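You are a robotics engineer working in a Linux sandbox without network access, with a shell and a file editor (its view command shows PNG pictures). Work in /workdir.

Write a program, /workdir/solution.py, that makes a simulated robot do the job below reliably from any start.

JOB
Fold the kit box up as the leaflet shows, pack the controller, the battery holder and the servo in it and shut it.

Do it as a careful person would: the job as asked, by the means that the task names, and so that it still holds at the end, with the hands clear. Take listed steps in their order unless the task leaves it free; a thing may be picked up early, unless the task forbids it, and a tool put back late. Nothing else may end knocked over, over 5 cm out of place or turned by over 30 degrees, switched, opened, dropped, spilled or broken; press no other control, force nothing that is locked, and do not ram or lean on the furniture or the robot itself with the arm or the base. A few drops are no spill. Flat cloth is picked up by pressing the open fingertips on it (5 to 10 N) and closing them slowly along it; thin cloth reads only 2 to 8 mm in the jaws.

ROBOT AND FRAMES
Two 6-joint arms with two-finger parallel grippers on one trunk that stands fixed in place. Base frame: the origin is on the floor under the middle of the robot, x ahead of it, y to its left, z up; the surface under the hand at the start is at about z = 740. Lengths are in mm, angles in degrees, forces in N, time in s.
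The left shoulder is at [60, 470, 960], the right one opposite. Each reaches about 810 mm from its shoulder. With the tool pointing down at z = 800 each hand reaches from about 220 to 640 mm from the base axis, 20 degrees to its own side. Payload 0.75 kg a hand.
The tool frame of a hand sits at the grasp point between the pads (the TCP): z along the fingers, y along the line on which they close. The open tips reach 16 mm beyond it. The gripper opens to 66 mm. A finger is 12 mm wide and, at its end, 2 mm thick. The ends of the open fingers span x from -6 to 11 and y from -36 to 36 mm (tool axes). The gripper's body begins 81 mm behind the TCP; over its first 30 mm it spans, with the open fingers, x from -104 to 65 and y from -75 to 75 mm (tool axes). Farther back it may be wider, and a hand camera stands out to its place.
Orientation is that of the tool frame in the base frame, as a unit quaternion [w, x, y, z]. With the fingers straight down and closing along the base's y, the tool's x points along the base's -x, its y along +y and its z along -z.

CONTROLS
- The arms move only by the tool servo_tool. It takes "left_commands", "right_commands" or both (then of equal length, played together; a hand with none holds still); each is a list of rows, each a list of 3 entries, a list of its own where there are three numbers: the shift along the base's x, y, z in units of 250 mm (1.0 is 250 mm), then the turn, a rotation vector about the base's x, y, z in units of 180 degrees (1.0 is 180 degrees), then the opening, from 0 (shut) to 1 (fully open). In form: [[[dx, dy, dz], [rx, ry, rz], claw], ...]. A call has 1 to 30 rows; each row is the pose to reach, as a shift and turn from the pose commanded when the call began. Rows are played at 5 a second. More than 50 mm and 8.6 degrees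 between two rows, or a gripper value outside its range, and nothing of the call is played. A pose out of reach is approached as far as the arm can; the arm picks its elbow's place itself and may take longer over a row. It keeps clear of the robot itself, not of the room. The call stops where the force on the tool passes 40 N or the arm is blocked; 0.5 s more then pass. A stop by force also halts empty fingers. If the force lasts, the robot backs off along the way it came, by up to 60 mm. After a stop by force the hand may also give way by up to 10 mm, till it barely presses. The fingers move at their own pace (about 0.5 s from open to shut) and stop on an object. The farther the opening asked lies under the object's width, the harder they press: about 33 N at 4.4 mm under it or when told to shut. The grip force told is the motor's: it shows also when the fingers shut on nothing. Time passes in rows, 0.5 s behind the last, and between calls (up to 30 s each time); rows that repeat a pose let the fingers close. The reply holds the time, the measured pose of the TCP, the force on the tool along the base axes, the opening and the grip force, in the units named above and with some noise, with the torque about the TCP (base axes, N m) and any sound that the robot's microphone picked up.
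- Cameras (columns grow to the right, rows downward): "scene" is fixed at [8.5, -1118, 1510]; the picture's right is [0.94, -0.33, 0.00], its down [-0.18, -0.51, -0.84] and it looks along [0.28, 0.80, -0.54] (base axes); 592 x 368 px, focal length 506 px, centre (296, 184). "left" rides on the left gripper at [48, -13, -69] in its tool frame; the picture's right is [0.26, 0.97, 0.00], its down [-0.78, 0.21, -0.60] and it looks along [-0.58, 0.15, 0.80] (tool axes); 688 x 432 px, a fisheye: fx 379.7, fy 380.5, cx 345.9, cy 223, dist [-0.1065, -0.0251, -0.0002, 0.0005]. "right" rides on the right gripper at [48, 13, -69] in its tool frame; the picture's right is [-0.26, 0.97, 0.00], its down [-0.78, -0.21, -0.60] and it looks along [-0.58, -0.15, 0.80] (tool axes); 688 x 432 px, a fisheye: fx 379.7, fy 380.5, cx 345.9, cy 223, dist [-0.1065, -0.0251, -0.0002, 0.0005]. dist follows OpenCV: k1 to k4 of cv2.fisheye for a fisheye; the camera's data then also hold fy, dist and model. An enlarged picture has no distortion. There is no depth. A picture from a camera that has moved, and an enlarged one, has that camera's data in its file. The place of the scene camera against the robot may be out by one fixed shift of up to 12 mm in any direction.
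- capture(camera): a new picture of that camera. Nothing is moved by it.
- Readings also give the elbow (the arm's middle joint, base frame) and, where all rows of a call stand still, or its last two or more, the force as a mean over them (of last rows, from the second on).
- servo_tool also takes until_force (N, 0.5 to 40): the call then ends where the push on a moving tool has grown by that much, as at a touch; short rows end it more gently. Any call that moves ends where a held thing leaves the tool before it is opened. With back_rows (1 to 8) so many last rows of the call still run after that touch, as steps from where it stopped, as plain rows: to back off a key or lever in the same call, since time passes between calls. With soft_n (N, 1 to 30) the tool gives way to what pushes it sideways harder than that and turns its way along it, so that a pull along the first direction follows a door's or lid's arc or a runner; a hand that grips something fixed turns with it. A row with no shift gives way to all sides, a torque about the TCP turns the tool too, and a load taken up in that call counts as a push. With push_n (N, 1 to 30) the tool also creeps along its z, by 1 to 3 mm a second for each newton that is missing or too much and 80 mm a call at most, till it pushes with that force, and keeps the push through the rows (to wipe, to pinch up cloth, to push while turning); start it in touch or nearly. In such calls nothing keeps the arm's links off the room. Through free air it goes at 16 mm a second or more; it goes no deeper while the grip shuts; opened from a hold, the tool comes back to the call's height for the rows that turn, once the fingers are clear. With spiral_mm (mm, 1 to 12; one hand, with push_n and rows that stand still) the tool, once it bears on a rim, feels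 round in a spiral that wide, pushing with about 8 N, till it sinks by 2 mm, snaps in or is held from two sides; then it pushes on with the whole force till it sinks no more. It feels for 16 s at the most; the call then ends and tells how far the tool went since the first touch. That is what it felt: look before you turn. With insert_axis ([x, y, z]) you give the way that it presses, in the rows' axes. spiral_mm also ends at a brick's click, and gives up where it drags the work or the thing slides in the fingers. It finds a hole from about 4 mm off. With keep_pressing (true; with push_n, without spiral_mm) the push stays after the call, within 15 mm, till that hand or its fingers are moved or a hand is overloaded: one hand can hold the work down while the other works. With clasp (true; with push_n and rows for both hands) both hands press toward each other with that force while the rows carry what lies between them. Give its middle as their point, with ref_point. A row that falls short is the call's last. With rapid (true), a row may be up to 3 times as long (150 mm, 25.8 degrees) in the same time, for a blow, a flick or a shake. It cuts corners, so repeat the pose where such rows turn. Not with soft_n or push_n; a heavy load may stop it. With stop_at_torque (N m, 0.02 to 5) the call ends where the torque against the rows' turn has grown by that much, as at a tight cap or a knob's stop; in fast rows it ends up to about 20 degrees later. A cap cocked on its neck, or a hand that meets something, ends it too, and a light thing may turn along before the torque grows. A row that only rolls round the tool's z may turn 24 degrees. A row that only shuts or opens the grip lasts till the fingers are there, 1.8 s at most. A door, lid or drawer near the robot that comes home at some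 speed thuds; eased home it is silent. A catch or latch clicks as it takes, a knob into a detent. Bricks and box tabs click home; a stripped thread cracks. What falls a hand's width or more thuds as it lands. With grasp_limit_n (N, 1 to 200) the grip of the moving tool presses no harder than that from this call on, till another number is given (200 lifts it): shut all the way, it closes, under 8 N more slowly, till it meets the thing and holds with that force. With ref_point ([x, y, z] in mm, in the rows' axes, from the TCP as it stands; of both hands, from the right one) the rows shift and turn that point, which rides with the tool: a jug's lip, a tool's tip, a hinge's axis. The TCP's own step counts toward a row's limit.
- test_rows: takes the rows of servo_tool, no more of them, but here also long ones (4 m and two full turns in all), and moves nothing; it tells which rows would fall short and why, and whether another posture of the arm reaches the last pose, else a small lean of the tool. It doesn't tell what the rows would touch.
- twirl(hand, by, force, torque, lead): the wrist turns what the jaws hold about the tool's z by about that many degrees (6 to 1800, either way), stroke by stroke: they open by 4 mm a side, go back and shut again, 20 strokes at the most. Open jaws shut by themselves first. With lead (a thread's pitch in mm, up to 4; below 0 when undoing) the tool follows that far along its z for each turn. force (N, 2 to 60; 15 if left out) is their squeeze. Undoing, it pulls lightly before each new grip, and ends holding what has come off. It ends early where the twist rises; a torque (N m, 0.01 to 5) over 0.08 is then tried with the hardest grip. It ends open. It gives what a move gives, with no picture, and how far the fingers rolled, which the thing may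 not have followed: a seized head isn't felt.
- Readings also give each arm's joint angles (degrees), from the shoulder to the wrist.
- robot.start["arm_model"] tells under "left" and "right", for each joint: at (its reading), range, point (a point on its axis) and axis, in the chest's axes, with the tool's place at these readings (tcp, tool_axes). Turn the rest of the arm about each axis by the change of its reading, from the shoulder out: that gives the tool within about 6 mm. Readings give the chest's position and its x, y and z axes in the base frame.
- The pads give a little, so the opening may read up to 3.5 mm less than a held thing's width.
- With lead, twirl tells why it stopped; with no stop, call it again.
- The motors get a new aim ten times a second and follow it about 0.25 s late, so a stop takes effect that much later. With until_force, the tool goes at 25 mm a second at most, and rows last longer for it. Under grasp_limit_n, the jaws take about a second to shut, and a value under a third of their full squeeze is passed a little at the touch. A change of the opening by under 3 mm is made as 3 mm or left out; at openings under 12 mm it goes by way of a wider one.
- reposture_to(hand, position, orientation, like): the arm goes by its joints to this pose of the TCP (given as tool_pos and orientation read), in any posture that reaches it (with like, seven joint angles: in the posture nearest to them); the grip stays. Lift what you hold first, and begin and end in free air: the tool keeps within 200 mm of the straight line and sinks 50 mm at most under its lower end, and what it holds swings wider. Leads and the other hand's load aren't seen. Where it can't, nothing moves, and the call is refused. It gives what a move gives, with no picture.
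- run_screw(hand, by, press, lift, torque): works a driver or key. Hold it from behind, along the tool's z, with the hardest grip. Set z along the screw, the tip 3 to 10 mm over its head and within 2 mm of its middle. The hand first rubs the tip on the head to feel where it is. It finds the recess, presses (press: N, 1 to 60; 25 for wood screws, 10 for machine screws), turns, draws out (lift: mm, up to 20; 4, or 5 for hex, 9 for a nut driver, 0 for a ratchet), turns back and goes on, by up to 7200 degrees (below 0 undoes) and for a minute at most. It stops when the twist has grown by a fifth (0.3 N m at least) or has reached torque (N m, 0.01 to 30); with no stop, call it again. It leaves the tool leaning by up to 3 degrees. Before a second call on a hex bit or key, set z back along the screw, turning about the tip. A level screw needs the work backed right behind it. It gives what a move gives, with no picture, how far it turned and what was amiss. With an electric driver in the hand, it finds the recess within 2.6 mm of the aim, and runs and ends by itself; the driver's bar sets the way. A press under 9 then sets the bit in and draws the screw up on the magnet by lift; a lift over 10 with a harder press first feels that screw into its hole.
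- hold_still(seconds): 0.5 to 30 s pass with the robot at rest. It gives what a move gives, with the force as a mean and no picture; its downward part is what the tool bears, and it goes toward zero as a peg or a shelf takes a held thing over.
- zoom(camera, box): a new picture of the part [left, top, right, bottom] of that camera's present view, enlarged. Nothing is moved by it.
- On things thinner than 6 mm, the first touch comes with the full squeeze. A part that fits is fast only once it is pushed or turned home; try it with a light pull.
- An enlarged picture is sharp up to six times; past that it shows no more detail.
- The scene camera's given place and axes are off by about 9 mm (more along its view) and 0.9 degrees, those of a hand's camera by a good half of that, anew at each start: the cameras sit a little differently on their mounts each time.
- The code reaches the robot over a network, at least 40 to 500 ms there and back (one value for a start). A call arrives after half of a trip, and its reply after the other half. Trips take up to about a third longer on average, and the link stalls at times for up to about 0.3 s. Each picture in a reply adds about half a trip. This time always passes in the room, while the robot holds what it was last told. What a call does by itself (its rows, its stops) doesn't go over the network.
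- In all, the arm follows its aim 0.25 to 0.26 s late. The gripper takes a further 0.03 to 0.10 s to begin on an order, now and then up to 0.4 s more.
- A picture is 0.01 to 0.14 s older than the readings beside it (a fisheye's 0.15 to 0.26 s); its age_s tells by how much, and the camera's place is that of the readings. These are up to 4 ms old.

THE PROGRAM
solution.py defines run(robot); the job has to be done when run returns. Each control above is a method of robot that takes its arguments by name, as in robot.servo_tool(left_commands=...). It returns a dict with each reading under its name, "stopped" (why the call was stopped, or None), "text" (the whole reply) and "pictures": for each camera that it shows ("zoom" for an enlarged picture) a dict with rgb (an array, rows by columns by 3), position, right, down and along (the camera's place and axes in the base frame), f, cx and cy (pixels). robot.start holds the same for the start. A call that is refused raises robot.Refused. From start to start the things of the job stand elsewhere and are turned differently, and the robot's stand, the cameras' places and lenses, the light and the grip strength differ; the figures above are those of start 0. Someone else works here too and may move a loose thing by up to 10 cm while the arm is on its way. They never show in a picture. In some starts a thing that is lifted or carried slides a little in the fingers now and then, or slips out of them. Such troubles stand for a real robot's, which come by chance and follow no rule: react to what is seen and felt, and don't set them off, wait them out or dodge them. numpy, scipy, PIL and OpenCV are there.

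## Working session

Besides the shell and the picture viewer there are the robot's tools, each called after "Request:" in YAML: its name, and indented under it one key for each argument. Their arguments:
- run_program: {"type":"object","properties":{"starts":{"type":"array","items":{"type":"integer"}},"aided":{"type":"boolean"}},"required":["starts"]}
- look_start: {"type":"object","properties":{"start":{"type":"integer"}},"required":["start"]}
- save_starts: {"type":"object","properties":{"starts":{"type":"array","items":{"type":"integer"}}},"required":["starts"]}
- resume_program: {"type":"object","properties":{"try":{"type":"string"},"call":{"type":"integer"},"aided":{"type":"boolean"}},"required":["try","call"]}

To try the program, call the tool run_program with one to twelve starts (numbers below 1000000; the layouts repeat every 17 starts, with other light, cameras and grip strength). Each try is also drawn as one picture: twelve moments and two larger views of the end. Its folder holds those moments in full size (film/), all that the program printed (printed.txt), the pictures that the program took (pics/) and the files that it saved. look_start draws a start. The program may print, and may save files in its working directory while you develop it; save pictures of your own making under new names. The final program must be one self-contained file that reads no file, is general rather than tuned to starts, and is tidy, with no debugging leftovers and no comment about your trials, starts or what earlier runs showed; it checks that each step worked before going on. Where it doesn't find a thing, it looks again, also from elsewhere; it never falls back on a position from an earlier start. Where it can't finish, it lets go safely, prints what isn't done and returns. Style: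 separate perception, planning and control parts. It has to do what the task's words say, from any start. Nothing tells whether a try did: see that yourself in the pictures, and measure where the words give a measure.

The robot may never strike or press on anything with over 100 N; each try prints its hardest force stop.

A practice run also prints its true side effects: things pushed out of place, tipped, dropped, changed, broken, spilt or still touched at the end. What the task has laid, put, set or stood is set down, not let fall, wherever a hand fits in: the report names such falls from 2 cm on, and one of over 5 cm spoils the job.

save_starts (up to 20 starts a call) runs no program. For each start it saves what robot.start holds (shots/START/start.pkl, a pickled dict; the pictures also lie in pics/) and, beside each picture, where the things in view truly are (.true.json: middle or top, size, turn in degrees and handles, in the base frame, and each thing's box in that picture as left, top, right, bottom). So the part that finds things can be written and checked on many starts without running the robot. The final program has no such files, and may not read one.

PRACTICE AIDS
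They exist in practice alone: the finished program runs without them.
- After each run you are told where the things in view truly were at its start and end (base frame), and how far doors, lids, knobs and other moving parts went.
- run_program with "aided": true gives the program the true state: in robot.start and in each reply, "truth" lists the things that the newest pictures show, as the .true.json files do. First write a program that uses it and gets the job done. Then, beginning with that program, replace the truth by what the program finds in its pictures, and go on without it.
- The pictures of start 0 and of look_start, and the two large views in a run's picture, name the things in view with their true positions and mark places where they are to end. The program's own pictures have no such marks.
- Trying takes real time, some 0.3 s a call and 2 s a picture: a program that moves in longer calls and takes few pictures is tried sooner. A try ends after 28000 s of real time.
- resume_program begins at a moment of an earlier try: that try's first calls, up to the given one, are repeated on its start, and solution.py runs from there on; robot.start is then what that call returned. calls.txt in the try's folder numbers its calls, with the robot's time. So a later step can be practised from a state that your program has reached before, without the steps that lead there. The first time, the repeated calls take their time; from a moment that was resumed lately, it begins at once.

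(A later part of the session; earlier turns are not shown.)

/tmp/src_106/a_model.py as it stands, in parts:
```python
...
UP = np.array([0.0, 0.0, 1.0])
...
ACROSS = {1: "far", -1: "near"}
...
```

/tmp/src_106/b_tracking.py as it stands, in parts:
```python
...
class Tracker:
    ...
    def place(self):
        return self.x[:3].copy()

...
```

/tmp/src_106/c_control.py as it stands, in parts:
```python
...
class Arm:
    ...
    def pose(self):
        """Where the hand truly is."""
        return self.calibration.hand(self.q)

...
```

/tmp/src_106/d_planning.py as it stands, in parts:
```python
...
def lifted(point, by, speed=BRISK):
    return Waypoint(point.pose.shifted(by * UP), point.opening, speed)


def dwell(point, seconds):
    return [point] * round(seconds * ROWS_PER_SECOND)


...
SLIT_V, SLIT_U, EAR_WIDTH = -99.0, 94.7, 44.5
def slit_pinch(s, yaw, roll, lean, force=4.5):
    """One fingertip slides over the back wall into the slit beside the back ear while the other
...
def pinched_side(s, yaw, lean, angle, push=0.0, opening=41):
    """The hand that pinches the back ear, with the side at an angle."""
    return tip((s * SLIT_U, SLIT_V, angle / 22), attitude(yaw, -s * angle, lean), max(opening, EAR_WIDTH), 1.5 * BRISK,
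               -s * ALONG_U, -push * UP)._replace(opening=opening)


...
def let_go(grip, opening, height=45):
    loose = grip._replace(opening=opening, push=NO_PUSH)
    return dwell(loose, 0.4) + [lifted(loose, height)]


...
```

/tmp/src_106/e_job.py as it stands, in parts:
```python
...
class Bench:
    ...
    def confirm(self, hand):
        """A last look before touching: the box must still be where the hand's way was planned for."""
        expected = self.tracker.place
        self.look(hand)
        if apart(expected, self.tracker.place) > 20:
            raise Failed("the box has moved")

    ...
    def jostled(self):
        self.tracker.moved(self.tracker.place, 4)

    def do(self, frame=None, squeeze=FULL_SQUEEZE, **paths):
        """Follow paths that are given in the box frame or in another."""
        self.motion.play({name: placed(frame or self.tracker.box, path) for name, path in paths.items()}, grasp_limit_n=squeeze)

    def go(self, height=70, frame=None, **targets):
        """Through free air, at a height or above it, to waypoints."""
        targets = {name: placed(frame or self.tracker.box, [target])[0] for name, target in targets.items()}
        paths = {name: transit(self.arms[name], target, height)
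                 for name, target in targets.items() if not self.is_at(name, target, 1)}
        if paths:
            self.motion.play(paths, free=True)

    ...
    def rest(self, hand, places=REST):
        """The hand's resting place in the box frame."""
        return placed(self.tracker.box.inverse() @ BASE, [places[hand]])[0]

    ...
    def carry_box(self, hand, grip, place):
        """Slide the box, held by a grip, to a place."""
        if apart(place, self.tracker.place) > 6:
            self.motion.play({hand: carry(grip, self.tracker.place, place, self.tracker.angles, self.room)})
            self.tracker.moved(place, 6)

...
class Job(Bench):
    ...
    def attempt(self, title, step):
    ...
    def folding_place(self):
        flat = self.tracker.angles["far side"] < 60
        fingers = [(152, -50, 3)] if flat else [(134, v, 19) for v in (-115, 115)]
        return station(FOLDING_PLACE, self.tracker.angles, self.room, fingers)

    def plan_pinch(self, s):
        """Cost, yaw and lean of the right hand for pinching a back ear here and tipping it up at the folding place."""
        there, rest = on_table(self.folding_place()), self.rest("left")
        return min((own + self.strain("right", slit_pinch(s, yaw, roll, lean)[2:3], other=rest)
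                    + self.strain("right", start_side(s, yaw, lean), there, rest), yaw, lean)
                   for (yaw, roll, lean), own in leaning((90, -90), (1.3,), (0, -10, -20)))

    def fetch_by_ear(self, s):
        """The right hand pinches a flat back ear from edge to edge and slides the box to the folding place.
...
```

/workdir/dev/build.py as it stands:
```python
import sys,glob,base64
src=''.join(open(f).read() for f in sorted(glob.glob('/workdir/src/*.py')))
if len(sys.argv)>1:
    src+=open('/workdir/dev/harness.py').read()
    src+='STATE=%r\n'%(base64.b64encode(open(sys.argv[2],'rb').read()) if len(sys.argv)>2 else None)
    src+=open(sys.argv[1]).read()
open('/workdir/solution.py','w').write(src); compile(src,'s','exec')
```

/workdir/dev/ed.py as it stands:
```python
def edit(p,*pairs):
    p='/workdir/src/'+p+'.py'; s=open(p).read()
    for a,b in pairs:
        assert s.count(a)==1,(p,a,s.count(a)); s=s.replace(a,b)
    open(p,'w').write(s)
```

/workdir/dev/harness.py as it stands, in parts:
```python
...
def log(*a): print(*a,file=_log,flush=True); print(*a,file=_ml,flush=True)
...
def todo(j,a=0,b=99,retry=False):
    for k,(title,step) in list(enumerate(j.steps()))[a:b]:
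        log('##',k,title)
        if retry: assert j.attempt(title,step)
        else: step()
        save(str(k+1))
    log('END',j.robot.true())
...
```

```bash
cd /workdir && grep -v look runs/108_start423/log.txt
```

```text
yaw lean 90 0
PINCH 41 1.5 5.5 48.1/17N/z2.6 2.5 44.6/12N/z1.7
PINCH 44.5 1.5 5.5 49.0/18N/z2.4 2.5 44.2/10N/z2.3 reseat 43.2/5N/z3.2
PINCH 41 0.6 5.5 44.6/12N/z0.9
PINCH 44.5 0.6 5.5 48.5/16N/z2.6 2.5 44.4/11N/z2.3
PINCH 41 2.1 4.5 49.9/19N/z2.7 2.5 48.1/16N/z2.8 0.5 47.8/16N/z3.0 -1 47.8/16N/z3.0 -2.5 47.6/15N/z2.8
PINCH 44.5 2.1 4.5 49.2/19N/z2.7 2.5 44.6/12N/z2.4
PINCH 41 1.5 7 49.9/19N/z2.4 2.5 44.6/12N/z1.9
PINCH 44.5 1.5 7 44.6/12N/z1.8
PINCH 41 1.5 4.5 47.6/16N/z2.6 2.5 44.6/12N/z1.7
PINCH 44.5 1.5 4.5 48.5/17N/z2.5 2.5 44.4/12N/z2.2
PINCH 41 2.7 4.5 45.3/12N/z2.3 2.5 45.3/12N/z2.3 0.5 45.1/12N/z2.3 -1 45.3/12N/z2.4 -2.5 45.1/12N/z2.6
PINCH 44.5 2.7 4.5 45.1/12N/z2.4 2.5 45.1/12N/z2.8 0.5 44.9/12N/z2.6
```

```bash
cd /workdir && cat dev/ed.py && python3 - <<'EOF'
import sys; sys.path.insert(0,'dev')
from ed import edit
edit('e_job',('''        """The right hand pinches a flat back ear from edge to edge and slides the box to the folding place.
        A fingertip that sticks before the slit was pressed too hard, one that skates over it too lightly."""
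''','''        """The right hand pinches a flat back ear from edge to edge and slides the box to the folding place.
        A fingertip that sticks before the slit is pressed too hard, one that skates over it too lightly."""
'''),
('''                self.do(right=pinch)
                if abs(''','''                self.do(right=pinch)
                for eased in (2.5, 0):
                    if right.width > EAR_WIDTH + 0.6:
                        self.do(right=dwell(pinch[-1]._replace(push=-eased * UP), 0.6) + pinch[-3:])
                if abs('''))
EOF
cat > dev/e1.py <<'EOF'
def exp(j,r):
    todo(j,0,4,retry=True)
    right=j.arms['right']
    s=min(ACROSS,key=lambda s:j.plan_pinch(s)[0])
    assert j.attempt('fetch',lambda:j.do(right=let_go(pinched_side(s,*j.fetch_by_ear(s),0),58)))
    def st(): return f"{right.width}/{r.lastr['right_finger_force']:.0f}/{right.pose.p[2]-right.goal.p[2]:.1f}"
    for s in (s,-s):
      _, yaw, lean = j.plan_pinch(s)
      for roll in (1.0,0,1.5,0.5,2.0):
       with suppress(Failed):
        pinch = slit_pinch(s, yaw, roll, lean, 4-.5*s)
        j.go(right=lifted(pinch[0], 30), left=j.rest("left")); j.confirm('right')
        j.do(right=pinch); out=[st()]
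        for f in (2.5,0):
            if right.width<EAR_WIDTH+0.6: break
            j.do(right=dwell(pinch[-1]._replace(push=-f*UP),0.6)+pinch[-3:]); out+=[st()]
        log('PINCH',s,roll,*out)
        if abs(right.width-EAR_WIDTH)<0.6: j.carry_box("right", lifted(pinched_side(s, yaw, lean, 0), 5), j.folding_place())
        j.do(right=let_go(pinch[2], pinch[2].opening, 10)); j.jostled()
EOF
python3 dev/build.py dev/e1.py
```

```text
def edit(p,*pairs):
    p='/workdir/src/'+p+'.py'; s=open(p).read()
    for a,b in pairs:
        assert s.count(a)==1,(p,a,s.count(a)); s=s.replace(a,b)
    open(p,'w').write(s)
```

Request:
run_program:
  starts: [403,420,423,410,419,401,424,425]
  aided: true

```text
start 403: the program ran to its end; ended at 110 s after 72 calls; force stops 0; side effects: none; picture: runs/109_start403/film.png
truly, at the start (base frame, mm): kit box middle [299.0, -87.0, 741.0], turned 175.0 degrees; controller middle [420.0, 188.0, 750.0], turned -179.0 degrees; kit box inside top [299.0, -88.0, 743.0], turned 175.0 degrees; battery holder middle [296.0, 191.0, 750.0], turned 136.0 degrees; servo middle [334.0, 306.0, 750.0], turned 135.0 degrees; kit box front wall middle [310.0, 25.0, 741.0], turned to -0.0 degrees (shut 90.0, open 0.0); kit box right side middle [183.0, -76.0, 741.0], turned to 0.0 degrees (shut 90.0, open 0.0); kit box wall top middle [312.0, 54.0, 741.0], turned to -0.0 degrees (shut 90.0, open 0.0); kit box right front ear middle [193.0, 36.0, 741.0], turned to -0.0 degrees (shut 90.0, open 0.0); kit box left side middle [416.0, -97.0, 741.0], turned to 0.0 degrees (shut 90.0, open 0.0); kit box inner wall middle [315.0, 82.0, 741.0], turned to -0.0 degrees (shut 90.0, open 0.0); kit box back wall middle [289.0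, -198.0, 741.0], turned to -0.0 degrees (shut 90.0, open 0.0); kit box left front ear middle [426.0, 15.0, 741.0], turned to -0.0 degrees (shut 90.0, open 0.0); kit box right back ear middle [173.0, -187.0, 741.0], turned to 0.0 degrees (shut 90.0, open 0.0); kit box left back ear middle [406.0, -209.0, 741.0], turned to 0.0 degrees (shut 90.0, open 0.0); kit box lid middle [279.0, -305.0, 741.0], turned to 0.0 degrees (shut 90.0, open 0.0)
truly, at the end (base frame, mm): kit box middle [380.0, -52.0, 742.0], turned 175.0 degrees; controller middle [537.0, 326.0, 750.0], turned -134.0 degrees; kit box inside top [379.0, -53.0, 743.0], turned 175.0 degrees; battery holder middle [435.0, 295.0, 750.0], turned -179.0 degrees; servo middle [334.0, 306.0, 750.0], turned 135.0 degrees; kit box right back ear middle [253.0, -152.0, 742.0], turned to -0.0 degrees (shut 90.0, open 0.0); kit box inner wall middle [395.0, 117.0, 742.0], turned to 0.0 degrees (shut 90.0, open 0.0); kit box wall top middle [393.0, 89.0, 742.0], turned to 0.1 degrees (shut 90.0, open 0.0); kit box right side middle [263.0, -41.0, 742.0], turned to 0.1 degrees (shut 90.0, open 0.0); kit box front wall middle [390.0, 60.0, 742.0], turned to -0.0 degrees (shut 90.0, open 0.0); kit box back wall middle [369.0, -164.0, 742.0], turned to 0.0 degrees (shut 90.0, open 0.0); kit box right lid wing middle [253.0, -264.0, 742.0], turned to 0.3 degrees (shut 90.0, open 0.0); kit box right front ear middle [273.0, 71.0, 742.0], turned to 0.5 degrees (shut 90.0, open 0.0); kit box left front ear middle [506.0, 49.0, 742.0], turned to 0.1 degrees (shut 90.0, open 0.0); kit box lid middle [359.0, -270.0, 742.0], turned to -0.0 degrees (shut 90.0, open 0.0); kit box left side middle [496.0, -63.0, 742.0], turned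 to 0.1 degrees (shut 90.0, open 0.0)
truly, parts that move: kit box front wall turns from 90 (shut) to 0 (open) degrees: -0 at the start, -0.1 to 0.1 on the way, -0 at the end; kit box right side turns from 90 (shut) to 0 (open) degrees: 0 at the start, 0 to 0.1 on the way, 0.1 at the end; kit box wall top turns from 90 (shut) to 0 (open) degrees: -0 at the start, -0 to 0.1 on the way, 0.1 at the end; kit box right front ear turns from 90 (shut) to 0 (open) degrees: -0 at the start, -0 to 0.5 on the way, 0.5 at the end; kit box left side turns from 90 (shut) to 0 (open) degrees: 0 at the start, -0.4 to 1.7 on the way, 0.1 at the end; kit box inner wall turns from 90 (shut) to 0 (open) degrees: -0 at the start, -0 to -0 on the way, 0 at the end; kit box back wall turns from 90 (shut) to 0 (open) degrees: -0 at the start, -0.7 to 0.2 on the way, 0 at the end; kit box left front ear turns from 90 (shut) to 0 (open) degrees: -0 at the start, -0 to 0.1 on the way, 0.1 at the end

start 420: the program ran to its end; ended at 138 s after 79 calls; force stops 2, the hardest at 40 N; side effects: none; picture: runs/109_start420/film.png
truly, at the start (base frame, mm): kit box middle [299.0, -87.0, 741.0], turned 175.0 degrees; controller middle [420.0, 188.0, 750.0], turned -179.0 degrees; kit box inside top [299.0, -88.0, 743.0], turned 175.0 degrees; battery holder middle [296.0, 191.0, 750.0], turned 136.0 degrees; servo middle [334.0, 306.0, 750.0], turned 135.0 degrees; kit box front wall middle [310.0, 25.0, 741.0], turned to -0.0 degrees (shut 90.0, open 0.0); kit box wall top middle [312.0, 54.0, 741.0], turned to -0.0 degrees (shut 90.0, open 0.0); kit box left front ear middle [426.0, 15.0, 741.0], turned to -0.0 degrees (shut 90.0, open 0.0); kit box inner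 wall middle [315.0, 82.0, 741.0], turned to -0.0 degrees (shut 90.0, open 0.0); kit box left side middle [416.0, -97.0, 741.0], turned to 0.0 degrees (shut 90.0, open 0.0); kit box right front ear middle [193.0, 36.0, 741.0], turned to -0.0 degrees (shut 90.0, open 0.0); kit box right side middle [183.0, -76.0, 741.0], turned to 0.0 degrees (shut 90.0, open 0.0); kit box back wall middle [289.0, -198.0, 741.0], turned to -0.0 degrees (shut 90.0, open 0.0); kit box left back ear middle [406.0, -209.0, 741.0], turned to 0.0 degrees (shut 90.0, open 0.0); kit box right back ear middle [173.0, -187.0, 741.0], turned to 0.0 degrees (shut 90.0, open 0.0); leaflet middle [665.0, -189.0, 873.0], turned -103.0 degrees
truly, at the end (base frame, mm): kit box middle [405.0, -57.0, 742.0], turned 177.0 degrees; controller middle [537.0, 326.0, 750.0], turned -134.0 degrees; battery holder middle [439.0, 295.0, 750.0], turned -179.0 degrees; servo middle [334.0, 306.0, 750.0], turned 135.0 degrees; kit box right back ear middle [282.0, -162.0, 742.0], turned to -0.0 degrees (shut 90.0, open 0.0); kit box right side middle [288.0, -51.0, 742.0], turned to 0.3 degrees (shut 90.0, open 0.0); kit box inner wall middle [414.0, 112.0, 742.0], turned to 0.1 degrees (shut 90.0, open 0.0); kit box wall top middle [413.0, 84.0, 742.0], turned to 0.1 degrees (shut 90.0, open 0.0); kit box front wall middle [411.0, 55.0, 742.0], turned to -0.0 degrees (shut 90.0, open 0.0); kit box right lid wing middle [286.0, -273.0, 742.0], turned to 0.2 degrees (shut 90.0, open 0.0); kit box back wall middle [399.0, -169.0, 741.0], turned to 0.0 degrees (shut 90.0, open 0.0); kit box right front ear middle [294.0, 62.0, 742.0], turned to 0.6 degrees (shut 90.0, open 0.0); kit box lid middle [393.0, -276.0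, 741.0], turned to -0.0 degrees (shut 90.0, open 0.0); kit box left front ear middle [528.0, 49.0, 742.0], turned to 0.0 degrees (shut 90.0, open 0.0); kit box left back ear middle [515.0, -175.0, 742.0], turned to 0.3 degrees (shut 90.0, open 0.0); kit box left side middle [522.0, -63.0, 742.0], turned to 0.9 degrees (shut 90.0, open 0.0)
truly, parts that move: kit box front wall turns from 90 (shut) to 0 (open) degrees: -0 at the start, -0 to 0.2 on the way, -0 at the end; kit box wall top turns from 90 (shut) to 0 (open) degrees: -0 at the start, -0 to 0.1 on the way, 0.1 at the end; kit box left front ear turns from 90 (shut) to 0 (open) degrees: -0 at the start, -0 to 0.2 on the way, 0 at the end; kit box inner wall turns from 90 (shut) to 0 (open) degrees: -0 at the start, -0 to 0.1 on the way, 0.1 at the end; kit box left side turns from 90 (shut) to 0 (open) degrees: 0 at the start, -0.2 to 1 on the way, 0.9 at the end; kit box right front ear turns from 90 (shut) to 0 (open) degrees: -0 at the start, -0 to 0.8 on the way, 0.6 at the end; kit box right side turns from 90 (shut) to 0 (open) degrees: 0 at the start, -0.1 to 0.5 on the way, 0.3 at the end; kit box back wall turns from 90 (shut) to 0 (open) degrees: -0 at the start, -0.8 to 0.1 on the way, 0 at the end

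start 423: the program ran to its end; ended at 169 s after 79 calls; force stops 1, the hardest at 40 N; side effects: none; picture: runs/109_start423/film.png
truly, at the start (base frame, mm): kit box middle [326.0, -215.0, 741.0], turned -152.0 degrees; controller middle [482.0, 69.0, 750.0], turned -122.0 degrees; kit box inside top [327.0, -217.0, 743.0], turned -152.0 degrees; battery holder middle [319.0, 242.0, 750.0], turned -173.0 degrees; servo middle [372.0, 62.0, 750.0], turned -17.0 degrees; kit box left front ear middle [376.0, -61.0, 741.0], turned to -0.0 degrees (shut 90.0, open 0.0); kit box inner wall middle [246.0, -66.0, 741.0], turned to -0.0 degrees (shut 90.0, open 0.0); kit box left side middle [429.0, -160.0, 741.0], turned to 0.0 degrees (shut 90.0, open 0.0); kit box wall top middle [259.0, -91.0, 741.0], turned to -0.0 degrees (shut 90.0, open 0.0); kit box back wall middle [379.0, -314.0, 741.0], turned to -0.0 degrees (shut 90.0, open 0.0); kit box front wall middle [273.0, -116.0, 741.0], turned to -0.0 degrees (shut 90.0, open 0.0); kit box left back ear middle [482.0, -259.0, 741.0], turned to 0.0 degrees (shut 90.0, open 0.0); kit box right side middle [223.0, -271.0, 741.0], turned to 0.0 degrees (shut 90.0, open 0.0); kit box right back ear middle [275.0, -369.0, 741.0], turned to 0.0 degrees (shut 90.0, open 0.0); kit box right front ear middle [170.0, -171.0, 741.0], turned to -0.0 degrees (shut 90.0, open 0.0); kit box lid middle [429.0, -409.0, 741.0], turned to 0.0 degrees (shut 90.0, open 0.0)
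truly, at the end (base frame, mm): kit box middle [392.0, -57.0, 742.0], turned 176.0 degrees; controller middle [511.0, 296.0, 750.0], turned -122.0 degrees; kit box inside top [392.0, -59.0, 743.0], turned 176.0 degrees; battery holder middle [319.0, 242.0, 750.0], turned -173.0 degrees; servo middle [416.0, 274.0, 750.0], turned 28.0 degrees; kit box left back ear middle [501.0, -177.0, 742.0], turned to -0.0 degrees (shut 90.0, open 0.0); kit box inner wall middle [404.0, 112.0, 742.0], turned to 0.0 degrees (shut 90.0, open 0.0); kit box left side middle [509.0, -65.0, 742.0], turned to 0.7 degrees (shut 90.0, open 0.0); kit box wall top middle [402.0, 83.0, 742.0], turned to 0.0 degrees (shut 90.0, open 0.0); kit box front wall middle [400.0, 55.0, 742.0], turned to 0.1 degrees (shut 90.0, open 0.0); kit box left lid wing middle [484.0, -287.0, 742.0], turned to 0.2 degrees (shut 90.0, open 0.0); kit box back wall middle [384.0, -169.0, 742.0], turned to -0.0 degrees (shut 90.0, open 0.0); kit box right front ear middle [283.0, 63.0, 742.0], turned to 0.9 degrees (shut 90.0, open 0.0); kit box left front ear middle [516.0, 47.0, 742.0], turned to 0.1 degrees (shut 90.0, open 0.0); kit box lid middle [377.0, -276.0, 741.0], turned to 0.0 degrees (shut 90.0, open 0.0); leaflet middle [685.0, -209.0, 873.0], turned -79.0 degrees
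truly, parts that move: kit box left front ear turns from 90 (shut) to 0 (open) degrees: -0 at the start, -0 to 0.4 on the way, 0.1 at the end; kit box inner wall turns from 90 (shut) to 0 (open) degrees: -0 at the start, -0 to -0 on the way, 0 at the end; kit box left side turns from 90 (shut) to 0 (open) degrees: 0 at the start, -0.5 to 0.7 on the way, 0.7 at the end; kit box wall top turns from 90 (shut) to 0 (open) degrees: -0 at the start, -0 to -0 on the way, 0 at the end; kit box back wall turns from 90 (shut) to 0 (open) degrees: -0 at the start, -0.5 to 0.1 on the way, -0 at the end; kit box front wall turns from 90 (shut) to 0 (open) degrees: -0 at the start, -0.3 to 0.2 on the way, 0.1 at the end; kit box left back ear turns from 90 (shut) to 0 (open) degrees: 0 at the start, -0.2 to 1.3 on the way, -0 at the end; kit box right side turns from 90 (shut) to 0 (open) degrees: 0 at the start, -0.1 to 0.5 on the way, 0.4 at the end

start 410: the program ran to its end; ended at 111 s after 62 calls; force stops 1, the hardest at 40 N; side effects: none; picture: runs/109_start410/film.png
truly, at the start (base frame, mm): kit box middle [347.0, 2.0, 741.0], turned 149.0 degrees; controller middle [461.0, 247.0, 750.0], turned -81.0 degrees; kit box inside top [346.0, 1.0, 743.0], turned 149.0 degrees; battery holder middle [335.0, 374.0, 750.0], turned 77.0 degrees; servo middle [294.0, 249.0, 750.0], turned -82.0 degrees; kit box right side middle [247.0, 63.0, 741.0], turned to 0.0 degrees (shut 90.0, open 0.0); kit box right back ear middle [189.0, -32.0, 741.0], turned to 0.0 degrees (shut 90.0, open 0.0); kit box back wall middle [288.0, -94.0, 741.0], turned to -0.0 degrees (shut 90.0, open 0.0); kit box right front ear middle [306.0, 159.0, 741.0], turned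 to -0.0 degrees (shut 90.0, open 0.0); kit box front wall middle [405.0, 98.0, 741.0], turned to -0.0 degrees (shut 90.0, open 0.0); kit box wall top middle [420.0, 123.0, 741.0], turned to -0.0 degrees (shut 90.0, open 0.0); kit box left side middle [447.0, -59.0, 741.0], turned to 0.0 degrees (shut 90.0, open 0.0); kit box inner wall middle [435.0, 147.0, 741.0], turned to -0.0 degrees (shut 90.0, open 0.0); kit box left back ear middle [388.0, -154.0, 741.0], turned to 0.0 degrees (shut 90.0, open 0.0); kit box lid middle [232.0, -185.0, 741.0], turned to 0.0 degrees (shut 90.0, open 0.0); kit box right lid wing middle [139.0, -132.0, 741.0], turned to 0.0 degrees (shut 90.0, open 0.0)
truly, at the end (base frame, mm): kit box middle [411.0, -63.0, 742.0], turned 175.0 degrees; controller middle [461.0, 247.0, 750.0], turned -81.0 degrees; kit box inside top [411.0, -65.0, 743.0], turned 175.0 degrees; battery holder middle [335.0, 374.0, 750.0], turned 77.0 degrees; servo middle [294.0, 249.0, 750.0], turned -82.0 degrees; kit box right back ear middle [285.0, -165.0, 742.0], turned to 0.5 degrees (shut 90.0, open 0.0); kit box right side middle [294.0, -53.0, 742.0], turned to 0.3 degrees (shut 90.0, open 0.0); kit box inner wall middle [426.0, 106.0, 742.0], turned to 0.0 degrees (shut 90.0, open 0.0); kit box wall top middle [423.0, 77.0, 742.0], turned to 0.1 degrees (shut 90.0, open 0.0); kit box front wall middle [421.0, 48.0, 742.0], turned to -0.0 degrees (shut 90.0, open 0.0); kit box right lid wing middle [285.0, -276.0, 742.0], turned to 0.3 degrees (shut 90.0, open 0.0); kit box back wall middle [401.0, -175.0, 742.0], turned to -0.0 degrees (shut 90.0, open 0.0); kit box right front ear middle [304.0, 59.0, 742.0], turned to 0.3 degrees (shut 90.0, open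 0.0); kit box lid middle [392.0, -282.0, 741.0], turned to 0.0 degrees (shut 90.0, open 0.0); kit box left front ear middle [537.0, 39.0, 742.0], turned to 0.2 degrees (shut 90.0, open 0.0); kit box left back ear middle [518.0, -185.0, 742.0], turned to 0.3 degrees (shut 90.0, open 0.0)
truly, parts that move: kit box right side turns from 90 (shut) to 0 (open) degrees: 0 at the start, -0.1 to 2.4 on the way, 0.3 at the end; kit box right back ear turns from 90 (shut) to 0 (open) degrees: 0 at the start, -0.3 to 0.5 on the way, 0.5 at the end; kit box back wall turns from 90 (shut) to 0 (open) degrees: -0 at the start, -0.6 to 0.2 on the way, -0 at the end; kit box right front ear turns from 90 (shut) to 0 (open) degrees: -0 at the start, -0 to 0.4 on the way, 0.3 at the end; kit box front wall turns from 90 (shut) to 0 (open) degrees: -0 at the start, -0 to 0.2 on the way, -0 at the end; kit box wall top turns from 90 (shut) to 0 (open) degrees: -0 at the start, -0 to 0.1 on the way, 0.1 at the end; kit box left side turns from 90 (shut) to 0 (open) degrees: 0 at the start, -0.1 to 0.5 on the way, 0.2 at the end; kit box inner wall turns from 90 (shut) to 0 (open) degrees: -0 at the start, -0 to -0 on the way, 0 at the end

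start 419: the program ran to its end; ended at 153 s after 78 calls; force stops 3, the hardest at 49 N; side effects: none; picture: runs/109_start419/film.png
truly, at the start (base frame, mm): kit box middle [368.0, -283.0, 741.0], turned 158.0 degrees; controller middle [323.0, 151.0, 750.0], turned -121.0 degrees; kit box inside top [367.0, -285.0, 743.0], turned 158.0 degrees; battery holder middle [472.0, 67.0, 750.0], turned 7.0 degrees; servo middle [306.0, -27.0, 750.0], turned -60.0 degrees; kit box back wall middle [325.0, -387.0, 741.0], turned to -0.0 degrees (shut 90.0, open 0.0); kit box right side middle [259.0, -239.0, 741.0], turned to 0.0 degrees (shut 90.0, open 0.0); kit box left side middle [476.0, -328.0, 741.0], turned to 0.0 degrees (shut 90.0, open 0.0); kit box front wall middle [410.0, -179.0, 741.0], turned to -0.0 degrees (shut 90.0, open 0.0); kit box right back ear middle [217.0, -343.0, 741.0], turned to 0.0 degrees (shut 90.0, open 0.0); kit box left back ear middle [434.0, -431.0, 741.0], turned to 0.0 degrees (shut 90.0, open 0.0); kit box wall top middle [421.0, -153.0, 741.0], turned to -0.0 degrees (shut 90.0, open 0.0); kit box right front ear middle [302.0, -135.0, 741.0], turned to -0.0 degrees (shut 90.0, open 0.0); kit box left front ear middle [519.0, -223.0, 741.0], turned to -0.0 degrees (shut 90.0, open 0.0); kit box inner wall middle [432.0, -126.0, 741.0], turned to -0.0 degrees (shut 90.0, open 0.0); kit box lid middle [285.0, -486.0, 741.0], turned to 0.0 degrees (shut 90.0, open 0.0)
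truly, at the end (base frame, mm): kit box middle [392.0, -58.0, 742.0], turned -176.0 degrees; controller middle [552.0, 330.0, 750.0], turned -121.0 degrees; kit box inside top [392.0, -60.0, 743.0], turned -176.0 degrees; battery holder middle [475.0, 266.0, 750.0], turned 52.0 degrees; servo middle [366.0, 276.0, 750.0], turned -15.0 degrees; kit box right back ear middle [282.0, -177.0, 742.0], turned to -0.0 degrees (shut 90.0, open 0.0); kit box right side middle [275.0, -66.0, 742.0], turned to 0.2 degrees (shut 90.0, open 0.0); kit box inner wall middle [382.0, 111.0, 742.0], turned to 0.0 degrees (shut 90.0, open 0.0); kit box wall top middle [383.0, 83.0, 742.0], turned to 0.0 degrees (shut 90.0, open 0.0); kit box front wall middle [385.0, 54.0, 742.0], turned to 0.0 degrees (shut 90.0, open 0.0); kit box back wall middle [399.0, -170.0, 742.0], turned to -0.0 degrees (shut 90.0, open 0.0); kit box right lid wing middle [299.0, -287.0, 742.0], turned to 0.3 degrees (shut 90.0, open 0.0); kit box left front ear middle [502.0, 61.0, 742.0], turned to 0.2 degrees (shut 90.0, open 0.0); kit box lid middle [406.0, -277.0, 741.0], turned to 0.0 degrees (shut 90.0, open 0.0); kit box right front ear middle [268.0, 47.0, 742.0], turned to 0.3 degrees (shut 90.0, open 0.0); kit box left side middle [509.0, -51.0, 742.0], turned to 0.6 degrees (shut 90.0, open 0.0)
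truly, parts that move: kit box back wall turns from 90 (shut) to 0 (open) degrees: -0 at the start, -0.5 to 0.3 on the way, -0 at the end; kit box right side turns from 90 (shut) to 0 (open) degrees: 0 at the start, -0.1 to 0.4 on the way, 0.2 at the end; kit box left side turns from 90 (shut) to 0 (open) degrees: 0 at the start, -0.4 to 2.2 on the way, 0.6 at the end; kit box front wall turns from 90 (shut) to 0 (open) degrees: -0 at the start, -0 to 0.2 on the way, 0 at the end; kit box right back ear turns from 90 (shut) to 0 (open) degrees: 0 at the start, -0.1 to 0.3 on the way, -0 at the end; kit box left back ear turns from 90 (shut) to 0 (open) degrees: 0 at the start, -0.5 to 0.9 on the way, 0.9 at the end; kit box wall top turns from 90 (shut) to 0 (open) degrees: -0 at the start, -0 to -0 on the way, 0 at the end; kit box right front ear turns from 90 (shut) to 0 (open) degrees: -0 at the start, -0 to 0.3 on the way, 0.3 at the end

start 401: the program ran to its end; ended at 121 s after 67 calls; force stops 0; side effects: none; picture: runs/109_start401/film.png
truly, at the start (base frame, mm): kit box middle [354.0, 13.0, 741.0], turned 163.0 degrees; controller middle [519.0, 284.0, 750.0], turned -27.0 degrees; kit box inside top [353.0, 12.0, 743.0], turned 163.0 degrees; battery holder middle [499.0, 377.0, 750.0], turned 13.0 degrees; servo middle [282.0, 243.0, 750.0], turned -48.0 degrees; kit box back wall middle [321.0, -94.0, 741.0], turned to -0.0 degrees (shut 90.0, open 0.0); kit box right back ear middle [209.0, -60.0, 741.0], turned to 0.0 degrees (shut 90.0, open 0.0); kit box right side middle [241.0, 47.0, 741.0], turned to 0.0 degrees (shut 90.0, open 0.0); kit box lid middle [291.0, -197.0, 741.0], turned to 0.0 degrees (shut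 90.0, open 0.0); kit box left back ear middle [434.0, -128.0, 741.0], turned to 0.0 degrees (shut 90.0, open 0.0); kit box left side middle [466.0, -21.0, 741.0], turned to 0.0 degrees (shut 90.0, open 0.0); kit box front wall middle [386.0, 121.0, 741.0], turned to -0.0 degrees (shut 90.0, open 0.0); kit box right lid wing middle [187.0, -169.0, 741.0], turned to 0.0 degrees (shut 90.0, open 0.0); kit box right front ear middle [274.0, 155.0, 741.0], turned to -0.0 degrees (shut 90.0, open 0.0); kit box wall top middle [394.0, 148.0, 741.0], turned to -0.0 degrees (shut 90.0, open 0.0); kit box inner wall middle [402.0, 176.0, 741.0], turned to -0.0 degrees (shut 90.0, open 0.0)
truly, at the end (base frame, mm): kit box middle [404.0, -52.0, 741.0], turned 176.0 degrees; controller middle [519.0, 284.0, 750.0], turned -27.0 degrees; kit box inside top [404.0, -54.0, 743.0], turned 176.0 degrees; battery holder middle [499.0, 377.0, 750.0], turned 13.0 degrees; servo middle [352.0, 271.0, 750.0], turned -49.0 degrees; kit box right back ear middle [280.0, -156.0, 742.0], turned to 0.0 degrees (shut 90.0, open 0.0); kit box inner wall middle [415.0, 117.0, 742.0], turned to 0.0 degrees (shut 90.0, open 0.0); kit box wall top middle [414.0, 88.0, 742.0], turned to 0.0 degrees (shut 90.0, open 0.0); kit box right side middle [287.0, -44.0, 742.0], turned to 0.2 degrees (shut 90.0, open 0.0); kit box front wall middle [412.0, 60.0, 742.0], turned to 0.0 degrees (shut 90.0, open 0.0); kit box right lid wing middle [282.0, -267.0, 742.0], turned to 0.4 degrees (shut 90.0, open 0.0); kit box back wall middle [396.0, -164.0, 742.0], turned to 0.1 degrees (shut 90.0, open 0.0); kit box right front ear middle [295.0, 68.0, 742.0], turned to 0.3 degrees (shut 90.0, open 0.0); kit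 box lid middle [389.0, -271.0, 742.0], turned to -0.2 degrees (shut 90.0, open 0.0); kit box left front ear middle [528.0, 52.0, 742.0], turned to 0.2 degrees (shut 90.0, open 0.0); kit box left side middle [521.0, -60.0, 742.0], turned to 0.1 degrees (shut 90.0, open 0.0)
truly, parts that move: kit box back wall turns from 90 (shut) to 0 (open) degrees: -0 at the start, -0.8 to 0.2 on the way, 0.1 at the end; kit box right back ear turns from 90 (shut) to 0 (open) degrees: 0 at the start, 0 to 0.5 on the way, 0 at the end; kit box right side turns from 90 (shut) to 0 (open) degrees: 0 at the start, -0.2 to 0.5 on the way, 0.2 at the end; kit box lid turns from 90 (shut) to 0 (open) degrees: 0 at the start, -0.3 to 0.3 on the way, -0.2 at the end; kit box left back ear turns from 90 (shut) to 0 (open) degrees: 0 at the start, -0.5 to 0.4 on the way, 0.2 at the end; kit box left side turns from 90 (shut) to 0 (open) degrees: 0 at the start, -0.2 to 0.2 on the way, 0.1 at the end; kit box front wall turns from 90 (shut) to 0 (open) degrees: -0 at the start, -0.1 to 0.1 on the way, 0 at the end; kit box right lid wing turns from 90 (shut) to 0 (open) degrees: 0 at the start, 0 to 0.4 on the way, 0.4 at the end

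start 424: the program ran to its end; ended at 172 s after 92 calls; force stops 1, the hardest at 40 N; side effects: none; picture: runs/109_start424/film.png
truly, at the start (base frame, mm): kit box middle [343.0, -264.0, 741.0], turned 162.0 degrees; controller middle [502.0, -17.0, 750.0], turned -128.0 degrees; kit box inside top [342.0, -265.0, 743.0], turned 162.0 degrees; battery holder middle [334.0, 173.0, 750.0], turned 164.0 degrees; servo middle [388.0, 7.0, 750.0], turned -43.0 degrees; kit box left side middle [454.0, -299.0, 741.0], turned to 0.0 degrees (shut 90.0, open 0.0); kit box left front ear middle [488.0, -192.0, 741.0], turned to -0.0 degrees (shut 90.0, open 0.0); kit box front wall middle [377.0, -157.0, 741.0], turned to -0.0 degrees (shut 90.0, open 0.0); kit box wall top middle [386.0, -129.0, 741.0], turned to -0.0 degrees (shut 90.0, open 0.0); kit box inner wall middle [394.0, -102.0, 741.0], turned to -0.0 degrees (shut 90.0, open 0.0); kit box left back ear middle [420.0, -406.0, 741.0], turned to 0.0 degrees (shut 90.0, open 0.0); kit box back wall middle [309.0, -371.0, 741.0], turned to -0.0 degrees (shut 90.0, open 0.0); kit box right side middle [231.0, -228.0, 741.0], turned to 0.0 degrees (shut 90.0, open 0.0); kit box right front ear middle [265.0, -121.0, 741.0], turned to -0.0 degrees (shut 90.0, open 0.0); kit box right back ear middle [197.0, -335.0, 741.0], turned to 0.0 degrees (shut 90.0, open 0.0); leaflet middle [701.0, -397.0, 873.0], turned -103.0 degrees
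truly, at the end (base frame, mm): kit box middle [409.0, -58.0, 742.0], turned 176.0 degrees; controller middle [527.0, 325.0, 750.0], turned -37.0 degrees; kit box inside top [409.0, -59.0, 743.0], turned 176.0 degrees; battery holder middle [331.0, 266.0, 750.0], turned 165.0 degrees; servo middle [448.0, 272.0, 750.0], turned -43.0 degrees; kit box right back ear middle [286.0, -162.0, 742.0], turned to 0.0 degrees (shut 90.0, open 0.0); kit box right side middle [292.0, -51.0, 742.0], turned to 0.1 degrees (shut 90.0, open 0.0); kit box inner wall middle [420.0, 112.0, 742.0], turned to 0.1 degrees (shut 90.0, open 0.0); kit box wall top middle [418.0, 83.0, 742.0], turned to 0.1 degrees (shut 90.0, open 0.0); kit box front wall middle [416.0, 54.0, 742.0], turned to 0.0 degrees (shut 90.0, open 0.0); kit box back wall middle [402.0, -170.0, 742.0], turned to -0.0 degrees (shut 90.0, open 0.0); kit box right lid wing middle [289.0, -273.0, 742.0], turned to 0.2 degrees (shut 90.0, open 0.0); kit box right front ear middle [299.0, 62.0, 742.0], turned to 0.7 degrees (shut 90.0, open 0.0); kit box lid middle [396.0, -277.0, 741.0], turned to 0.0 degrees (shut 90.0, open 0.0); kit box left front ear middle [533.0, 47.0, 742.0], turned to 0.3 degrees (shut 90.0, open 0.0); kit box left back ear middle [519.0, -177.0, 742.0], turned to 0.2 degrees (shut 90.0, open 0.0)
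truly, parts that move: kit box left side turns from 90 (shut) to 0 (open) degrees: 0 at the start, -0.5 to 1.1 on the way, 0.2 at the end; kit box left front ear turns from 90 (shut) to 0 (open) degrees: -0 at the start, -0 to 0.3 on the way, 0.3 at the end; kit box front wall turns from 90 (shut) to 0 (open) degrees: -0 at the start, -0.3 to 0.2 on the way, 0 at the end; kit box wall top turns from 90 (shut) to 0 (open) degrees: -0 at the start, -0 to 0.1 on the way, 0.1 at the end; kit box inner wall turns from 90 (shut) to 0 (open) degrees: -0 at the start, -0 to 0.1 on the way, 0.1 at the end; kit box left back ear turns from 90 (shut) to 0 (open) degrees: 0 at the start, -0.3 to 1.3 on the way, 0.2 at the end; kit box back wall turns from 90 (shut) to 0 (open) degrees: -0 at the start, -0.7 to 0.2 on the way, -0 at the end; kit box right side turns from 90 (shut) to 0 (open) degrees: 0 at the start, -0.1 to 0.4 on the way, 0.1 at the end

start 425: the program ran to its end; ended at 178 s after 100 calls; force stops 0; side effects: none; picture: runs/109_start425/film.png
truly, at the start (base frame, mm): kit box middle [347.0, -101.0, 741.0], turned -146.0 degrees; controller middle [559.0, 183.0, 750.0], turned -108.0 degrees; kit box inside top [348.0, -102.0, 743.0], turned -146.0 degrees; battery holder middle [430.0, 149.0, 750.0], turned 51.0 degrees; servo middle [293.0, 199.0, 750.0], turned 78.0 degrees; kit box right side middle [250.0, -167.0, 741.0], turned to 0.0 degrees (shut 90.0, open 0.0); kit box back wall middle [410.0, -193.0, 741.0], turned to -0.0 degrees (shut 90.0, open 0.0); kit box front wall middle [283.0, -8.0, 741.0], turned to -0.0 degrees (shut 90.0, open 0.0); kit box left side middle [443.0, -34.0, 741.0], turned to 0.0 degrees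 (shut 90.0, open 0.0); kit box wall top middle [267.0, 16.0, 741.0], turned to -0.0 degrees (shut 90.0, open 0.0); kit box right back ear middle [314.0, -259.0, 741.0], turned to 0.0 degrees (shut 90.0, open 0.0); kit box right front ear middle [187.0, -74.0, 741.0], turned to -0.0 degrees (shut 90.0, open 0.0); kit box left back ear middle [506.0, -127.0, 741.0], turned to 0.0 degrees (shut 90.0, open 0.0); kit box inner wall middle [251.0, 39.0, 741.0], turned to -0.0 degrees (shut 90.0, open 0.0); kit box left front ear middle [379.0, 58.0, 741.0], turned to -0.0 degrees (shut 90.0, open 0.0); kit box lid middle [471.0, -281.0, 741.0], turned to 0.0 degrees (shut 90.0, open 0.0)
truly, at the end (base frame, mm): kit box middle [389.0, -53.0, 742.0], turned 177.0 degrees; controller middle [523.0, 318.0, 750.0], turned -109.0 degrees; kit box inside top [388.0, -55.0, 743.0], turned 177.0 degrees; battery holder middle [424.0, 269.0, 750.0], turned 50.0 degrees; servo middle [311.0, 287.0, 750.0], turned 75.0 degrees; kit box left back ear middle [499.0, -171.0, 742.0], turned to 0.1 degrees (shut 90.0, open 0.0); kit box inner wall middle [398.0, 116.0, 742.0], turned to 0.1 degrees (shut 90.0, open 0.0); kit box wall top middle [396.0, 88.0, 742.0], turned to 0.1 degrees (shut 90.0, open 0.0); kit box left side middle [506.0, -59.0, 742.0], turned to 0.4 degrees (shut 90.0, open 0.0); kit box front wall middle [395.0, 59.0, 742.0], turned to 0.1 degrees (shut 90.0, open 0.0); kit box left lid wing middle [483.0, -281.0, 742.0], turned to 0.2 degrees (shut 90.0, open 0.0); kit box back wall middle [382.0, -165.0, 742.0], turned to -0.0 degrees (shut 90.0, open 0.0); kit box right front ear middle [278.0, 66.0, 742.0], turned to 0.2 degrees (shut 90.0, open 0.0); kit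 box left front ear middle [512.0, 53.0, 742.0], turned to 0.2 degrees (shut 90.0, open 0.0); kit box lid middle [376.0, -272.0, 741.0], turned to 0.0 degrees (shut 90.0, open 0.0); kit box right side middle [272.0, -47.0, 742.0], turned to 0.3 degrees (shut 90.0, open 0.0)
truly, parts that move: kit box right side turns from 90 (shut) to 0 (open) degrees: 0 at the start, -0.2 to 0.7 on the way, 0.3 at the end; kit box back wall turns from 90 (shut) to 0 (open) degrees: -0 at the start, -0.5 to 0.2 on the way, -0 at the end; kit box front wall turns from 90 (shut) to 0 (open) degrees: -0 at the start, -0.1 to 0.1 on the way, 0.1 at the end; kit box left side turns from 90 (shut) to 0 (open) degrees: 0 at the start, 0 to 0.7 on the way, 0.4 at the end; kit box wall top turns from 90 (shut) to 0 (open) degrees: -0 at the start, -0 to 0.1 on the way, 0.1 at the end; kit box right back ear turns from 90 (shut) to 0 (open) degrees: 0 at the start, -0.4 to 0.5 on the way, -0 at the end; kit box right front ear turns from 90 (shut) to 0 (open) degrees: -0 at the start, -0 to 0.2 on the way, 0.2 at the end; kit box left back ear turns from 90 (shut) to 0 (open) degrees: 0 at the start, -0.3 to 0.3 on the way, 0.1 at the end
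Could not get the servo out of the way: stopped in row 5 (left hand): the held thing left the tool; the commanded pose is now the measured one.
```

```bash
cd /workdir && python3 - <<'EOF'
import glob
for d in sorted(glob.glob('runs/109_*')):
    P=[l.split()[1:] for l in open(d+'/log.txt') if l.startswith('PINCH')]
    for s in ('-1','1'):
        print(d[-3:],s.rjust(2),' | '.join((('*' if len(p)>3 else ' ')+p[-1]).ljust(13) for p in sorted((p for p in P if p[0]==s),key=lambda p:float(p[1]))))
EOF
```

```text
401 -1  44.4/18/0.3  |  44.1/18/2.3  |  44.4/19/1.1  |  44.4/20/1.8  |  44.1/10/3.3 
401  1  44.4/18/0.5  |  42.0/3/2.7   |  44.4/19/1.4  |  42.0/4/3.0   |  44.4/20/2.3 
403 -1 
403  1  44.5/19/0.7  |  44.5/17/1.0  |  41.2/9/3.1   |  44.3/17/1.9  |  44.3/17/2.8 
410 -1  44.2/31/0.0  |  43.6/9/2.8   |  44.4/26/0.8  |  44.4/10/2.5  |  44.2/26/2.1 
410  1  44.4/25/0.7  |  44.4/20/1.7  |  44.2/20/2.2  |  44.4/20/2.8 
419 -1  44.5/16/0.1  |  44.5/15/0.8  |  43.0/6/2.6   |  44.5/15/1.6 
419  1  41.2/8/2.1   |  44.5/15/0.2  |  44.5/16/1.4  |  44.1/13/1.9 
420 -1  44.0/8/2.9   |  44.5/15/0.9  |  44.5/15/1.5  |  44.5/15/2.0  | *44.5/15/2.4 
420  1  44.5/16/1.1  |  44.5/16/1.8  |  44.4/17/1.9  |  44.4/15/2.5 
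423 -1 *47.8/14/2.6  | *44.9/11/0.7  |  44.6/11/1.1  | *44.6/12/1.8  | *47.6/14/2.9 
423  1  44.9/13/1.0  |  44.6/12/1.3  |  44.4/12/2.3  |  44.4/12/2.4 
424 -1  44.1/16/2.3  |  44.7/16/0.4  |  44.4/18/1.0  |  44.7/16/1.3  |  44.7/15/1.9 
424  1  43.5/6/3.3   |  44.4/15/1.2  |  44.1/8/3.3   |  42.3/3/3.1  
425 -1  44.5/22/0.8  |  44.1/17/2.5  |  44.5/20/1.6  |  44.5/20/2.1  |  44.1/18/2.7 
425  1  39.8/3/3.3   |  44.5/20/0.8  |  44.5/20/1.0  |  44.5/20/1.8  |  44.5/20/2.0 
```

```bash
cd /workdir && for s in 403 419 424; do echo == $s; sed -n '/^STATE 4/,$p' runs/109_start$s/moves.txt | sed -E 's/ +/ /g; s/\[ /[/g; s/ \]/]/g' | grep -B2 -A2 -e '!!' | cut -c1-160 | head -24; done; tail -12 runs/109_start403/moves.txt | sed -E 's/ +/ /g; s/\[ /[/g; s/ \]/]/g'| cut -c1-160
```

```text
== 403
 58 t95 r~ [-121 -100 40] e [-1.1 -0.6 0.7] F [2 2 6] w62.4 0N
[59] look r ok 154 0.86 [391.2 -52.5 -5.3] T382,-52,-5 
 !! 60 ["right hand out of reach, approached as far as the arm can: row 5 (row 5: the arm would meet the robot's body; short by 9.0 mm and 1.0 degrees)"]
 60 t97 r [-121 -100 3] e [0. 0. 0.] F [1 -1 6] w62.4 0N
 61 t99 r~ [-123 -104 31] e [-3.1 -5. -8.6] F [1 2 5] w62.4 0N
 61 t99 l~ [-7 167 87] e [-0.1 -0.2 0.9] F [2 -1 7] w65.9 0N
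[62] look r ok 143 0.84 [390.7 -52.5 -5.3] T381,-52,-5 
 !! 63 ["right hand out of reach, approached as far as the arm can: row 4 (row 4: the arm would meet the robot's body; short by 5.0 mm and 0.0 degrees)"]
 63 t101 r [-122 -102 3] e [0. 0. 0.] F [-5 -11 18] w61.9 0N
 64 t102 r~ [-124 -102 28] e [-3.9 -3.2 -11.2] F [2 2 4] w61.9 0N
[65] look r ok 143 0.79 [390. -52.5 -5.4] T380,-52,-5 
 !! 66 ["right hand out of reach, approached as far as the arm can: row 3 (row 3: the arm would meet the robot's body; short by 9.0 mm and 0.0 degrees)"]
 66 t104 r [-123 -101 7] e [0. 0. 0.] F [-1 -3 4] w61.9 0N
 67 t106 r~ [-120 -103 32] e [-0.3 -3.9 -8.1] F [1 1 5] w62.2 0N
 67 t106 l~ [-8 170 77] e [-1.8 1.9 -8.9] F [-10 7 2] w65.9 0N
[68] look r ok 143 0.84 [389.7 -52.5 -5.4] T380,-52,-5 
 !! 69 ["right hand out of reach, approached as far as the arm can: row 3 (row 3: the arm would meet the robot's body; short by 4.0 mm and 0.0 degrees)"]
 69 t107 r [-121 -101 5] e [0. 0. 0.] F [1 -1 5] w62.2 0N
 70 t109 r~ [-122 -103 31] e [-2.2 -4. -8.3] F [-1 -2 4] w62.2 0N
 70 t109 l~ [-7 168 80] e [-0.9 0.4 -6.1] F [1 -2 -8] w65.9 0N
[71] look r ok 147 0.81 [389.5 -52.5 -5.4] T380,-52,-5 
 !! 72 ["right hand out of reach, approached as far as the arm can: row 3 (row 3: the arm would meet the robot's body; short by 8.0 mm and 0.0 degrees)"]
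 72 t110 r [-121 -100 9] e [0. 0. 0.] F [2 3 5] w62.2 0N
== 419
 39 t75 r~ [120 -100 40] e [0.3 -0.5 -0.3] F [2 2 5] w61.6 0N
[40] look r ok 115 0.91 [379.8 -63.6 0.4] T380,-62,0 
 !! 41 stopped in row 16 (right hand): the force on the tool passed its limit at 40 N (the readings are from after th []
 41 t80 r [117 -99 3] e [0. 0. 0.] F [7 4 4] w45.1 0N
 42 t82 r~ [117 -99 36] e [-2.6 -0.4 -5.1] F [-2 -2 4] w61.6 0N
--
 64 t125 r~ [-119 -99 40] e [0.5 -0.4 0.5] F [1 2 7] w61.6 0N
[65] look r ok 150 0.86 [384.5 -59. 0.7] T384,-57,0 
 !! 66 stopped in row 16 (right hand): the force on the tool passed its limit at 40 N (the readings are from after th []
 66 t129 r [-116 -100 3] e [0. 0. 0.] F [-3 -3 3] w44.7 0N
 67 t131 r~ [-121 -101 37] e [-1.1 -2.4 -2.2] F [2 1 6] w61.8 0N
--
 69 t136 r [-117 -101 2] e [3.4 -1.8 2.6] F [1 -6 24] w43.0 6N
PINCH -1 1.5 43.0/6/2.6
 !! 70 stopped in row 2 (right hand): the force on the tool passed its limit at 49 N (the readings are from after the []
 70 t137 r [-123 -100 2] e [0. 0. 0.] F [1 2 -1] w53.7 0N
 71 t139 r~ [-121 -101 37] e [-0.7 -1.7 -3.1] F [1 3 7] w61.9 0N
== 424
 50 t91 r~ [120 -99 41] e [-0.3 0. 1.1] F [1 1 5] w61.5 0N
[51] look r ok 123 0.88 [396.1 -56.1 -4.1] T392,-56,-4 
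 !! 52 stopped in row 17 (right hand): the force on the tool passed its limit at 40 N (the readings are from after th []
 52 t96 r [117 -98 2] e [0. 0. 0.] F [2 1 2] w44.4 17N
 53 t97 r~ [119 -100 38] e [-1.2 -0.6 -3.2] F [3 2 6] w61.5 0N
 !! 66 ["right hand out of reach, approached as far as the arm can: row 3 (row 3: the arm would meet the robot's body; short by 9.0 mm and 0.0 degrees)"]
 66 t104 r [-123 -101 7] e [0. 0. 0.] F [-1 -3 4] w61.9 0N
 67 t106 r~ [-120 -103 32] e [-0.3 -3.9 -8.1] F [1 1 5] w62.2 0N
 67 t106 l~ [-8 170 77] e [-1.8 1.9 -8.9] F [-10 7 2] w65.9 0N
[68] look r ok 143 0.84 [389.7 -52.5 -5.4] T380,-52,-5 
 !! 69 ["right hand out of reach, approached as far as the arm can: row 3 (row 3: the arm would meet the robot's body; short by 4.0 mm and 0.0 degrees)"]
 69 t107 r [-121 -101 5] e [0. 0. 0.] F [1 -1 5] w62.2 0N
 70 t109 r~ [-122 -103 31] e [-2.2 -4. -8.3] F [-1 -2 4] w62.2 0N
 70 t109 l~ [-7 168 80] e [-0.9 0.4 -6.1] F [1 -2 -8] w65.9 0N
[71] look r ok 147 0.81 [389.5 -52.5 -5.4] T380,-52,-5 
 !! 72 ["right hand out of reach, approached as far as the arm can: row 3 (row 3: the arm would meet the robot's body; short by 8.0 mm and 0.0 degrees)"]
 72 t110 r [-121 -100 9] e [0. 0. 0.] F [2 3 5] w62.2 0N
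```

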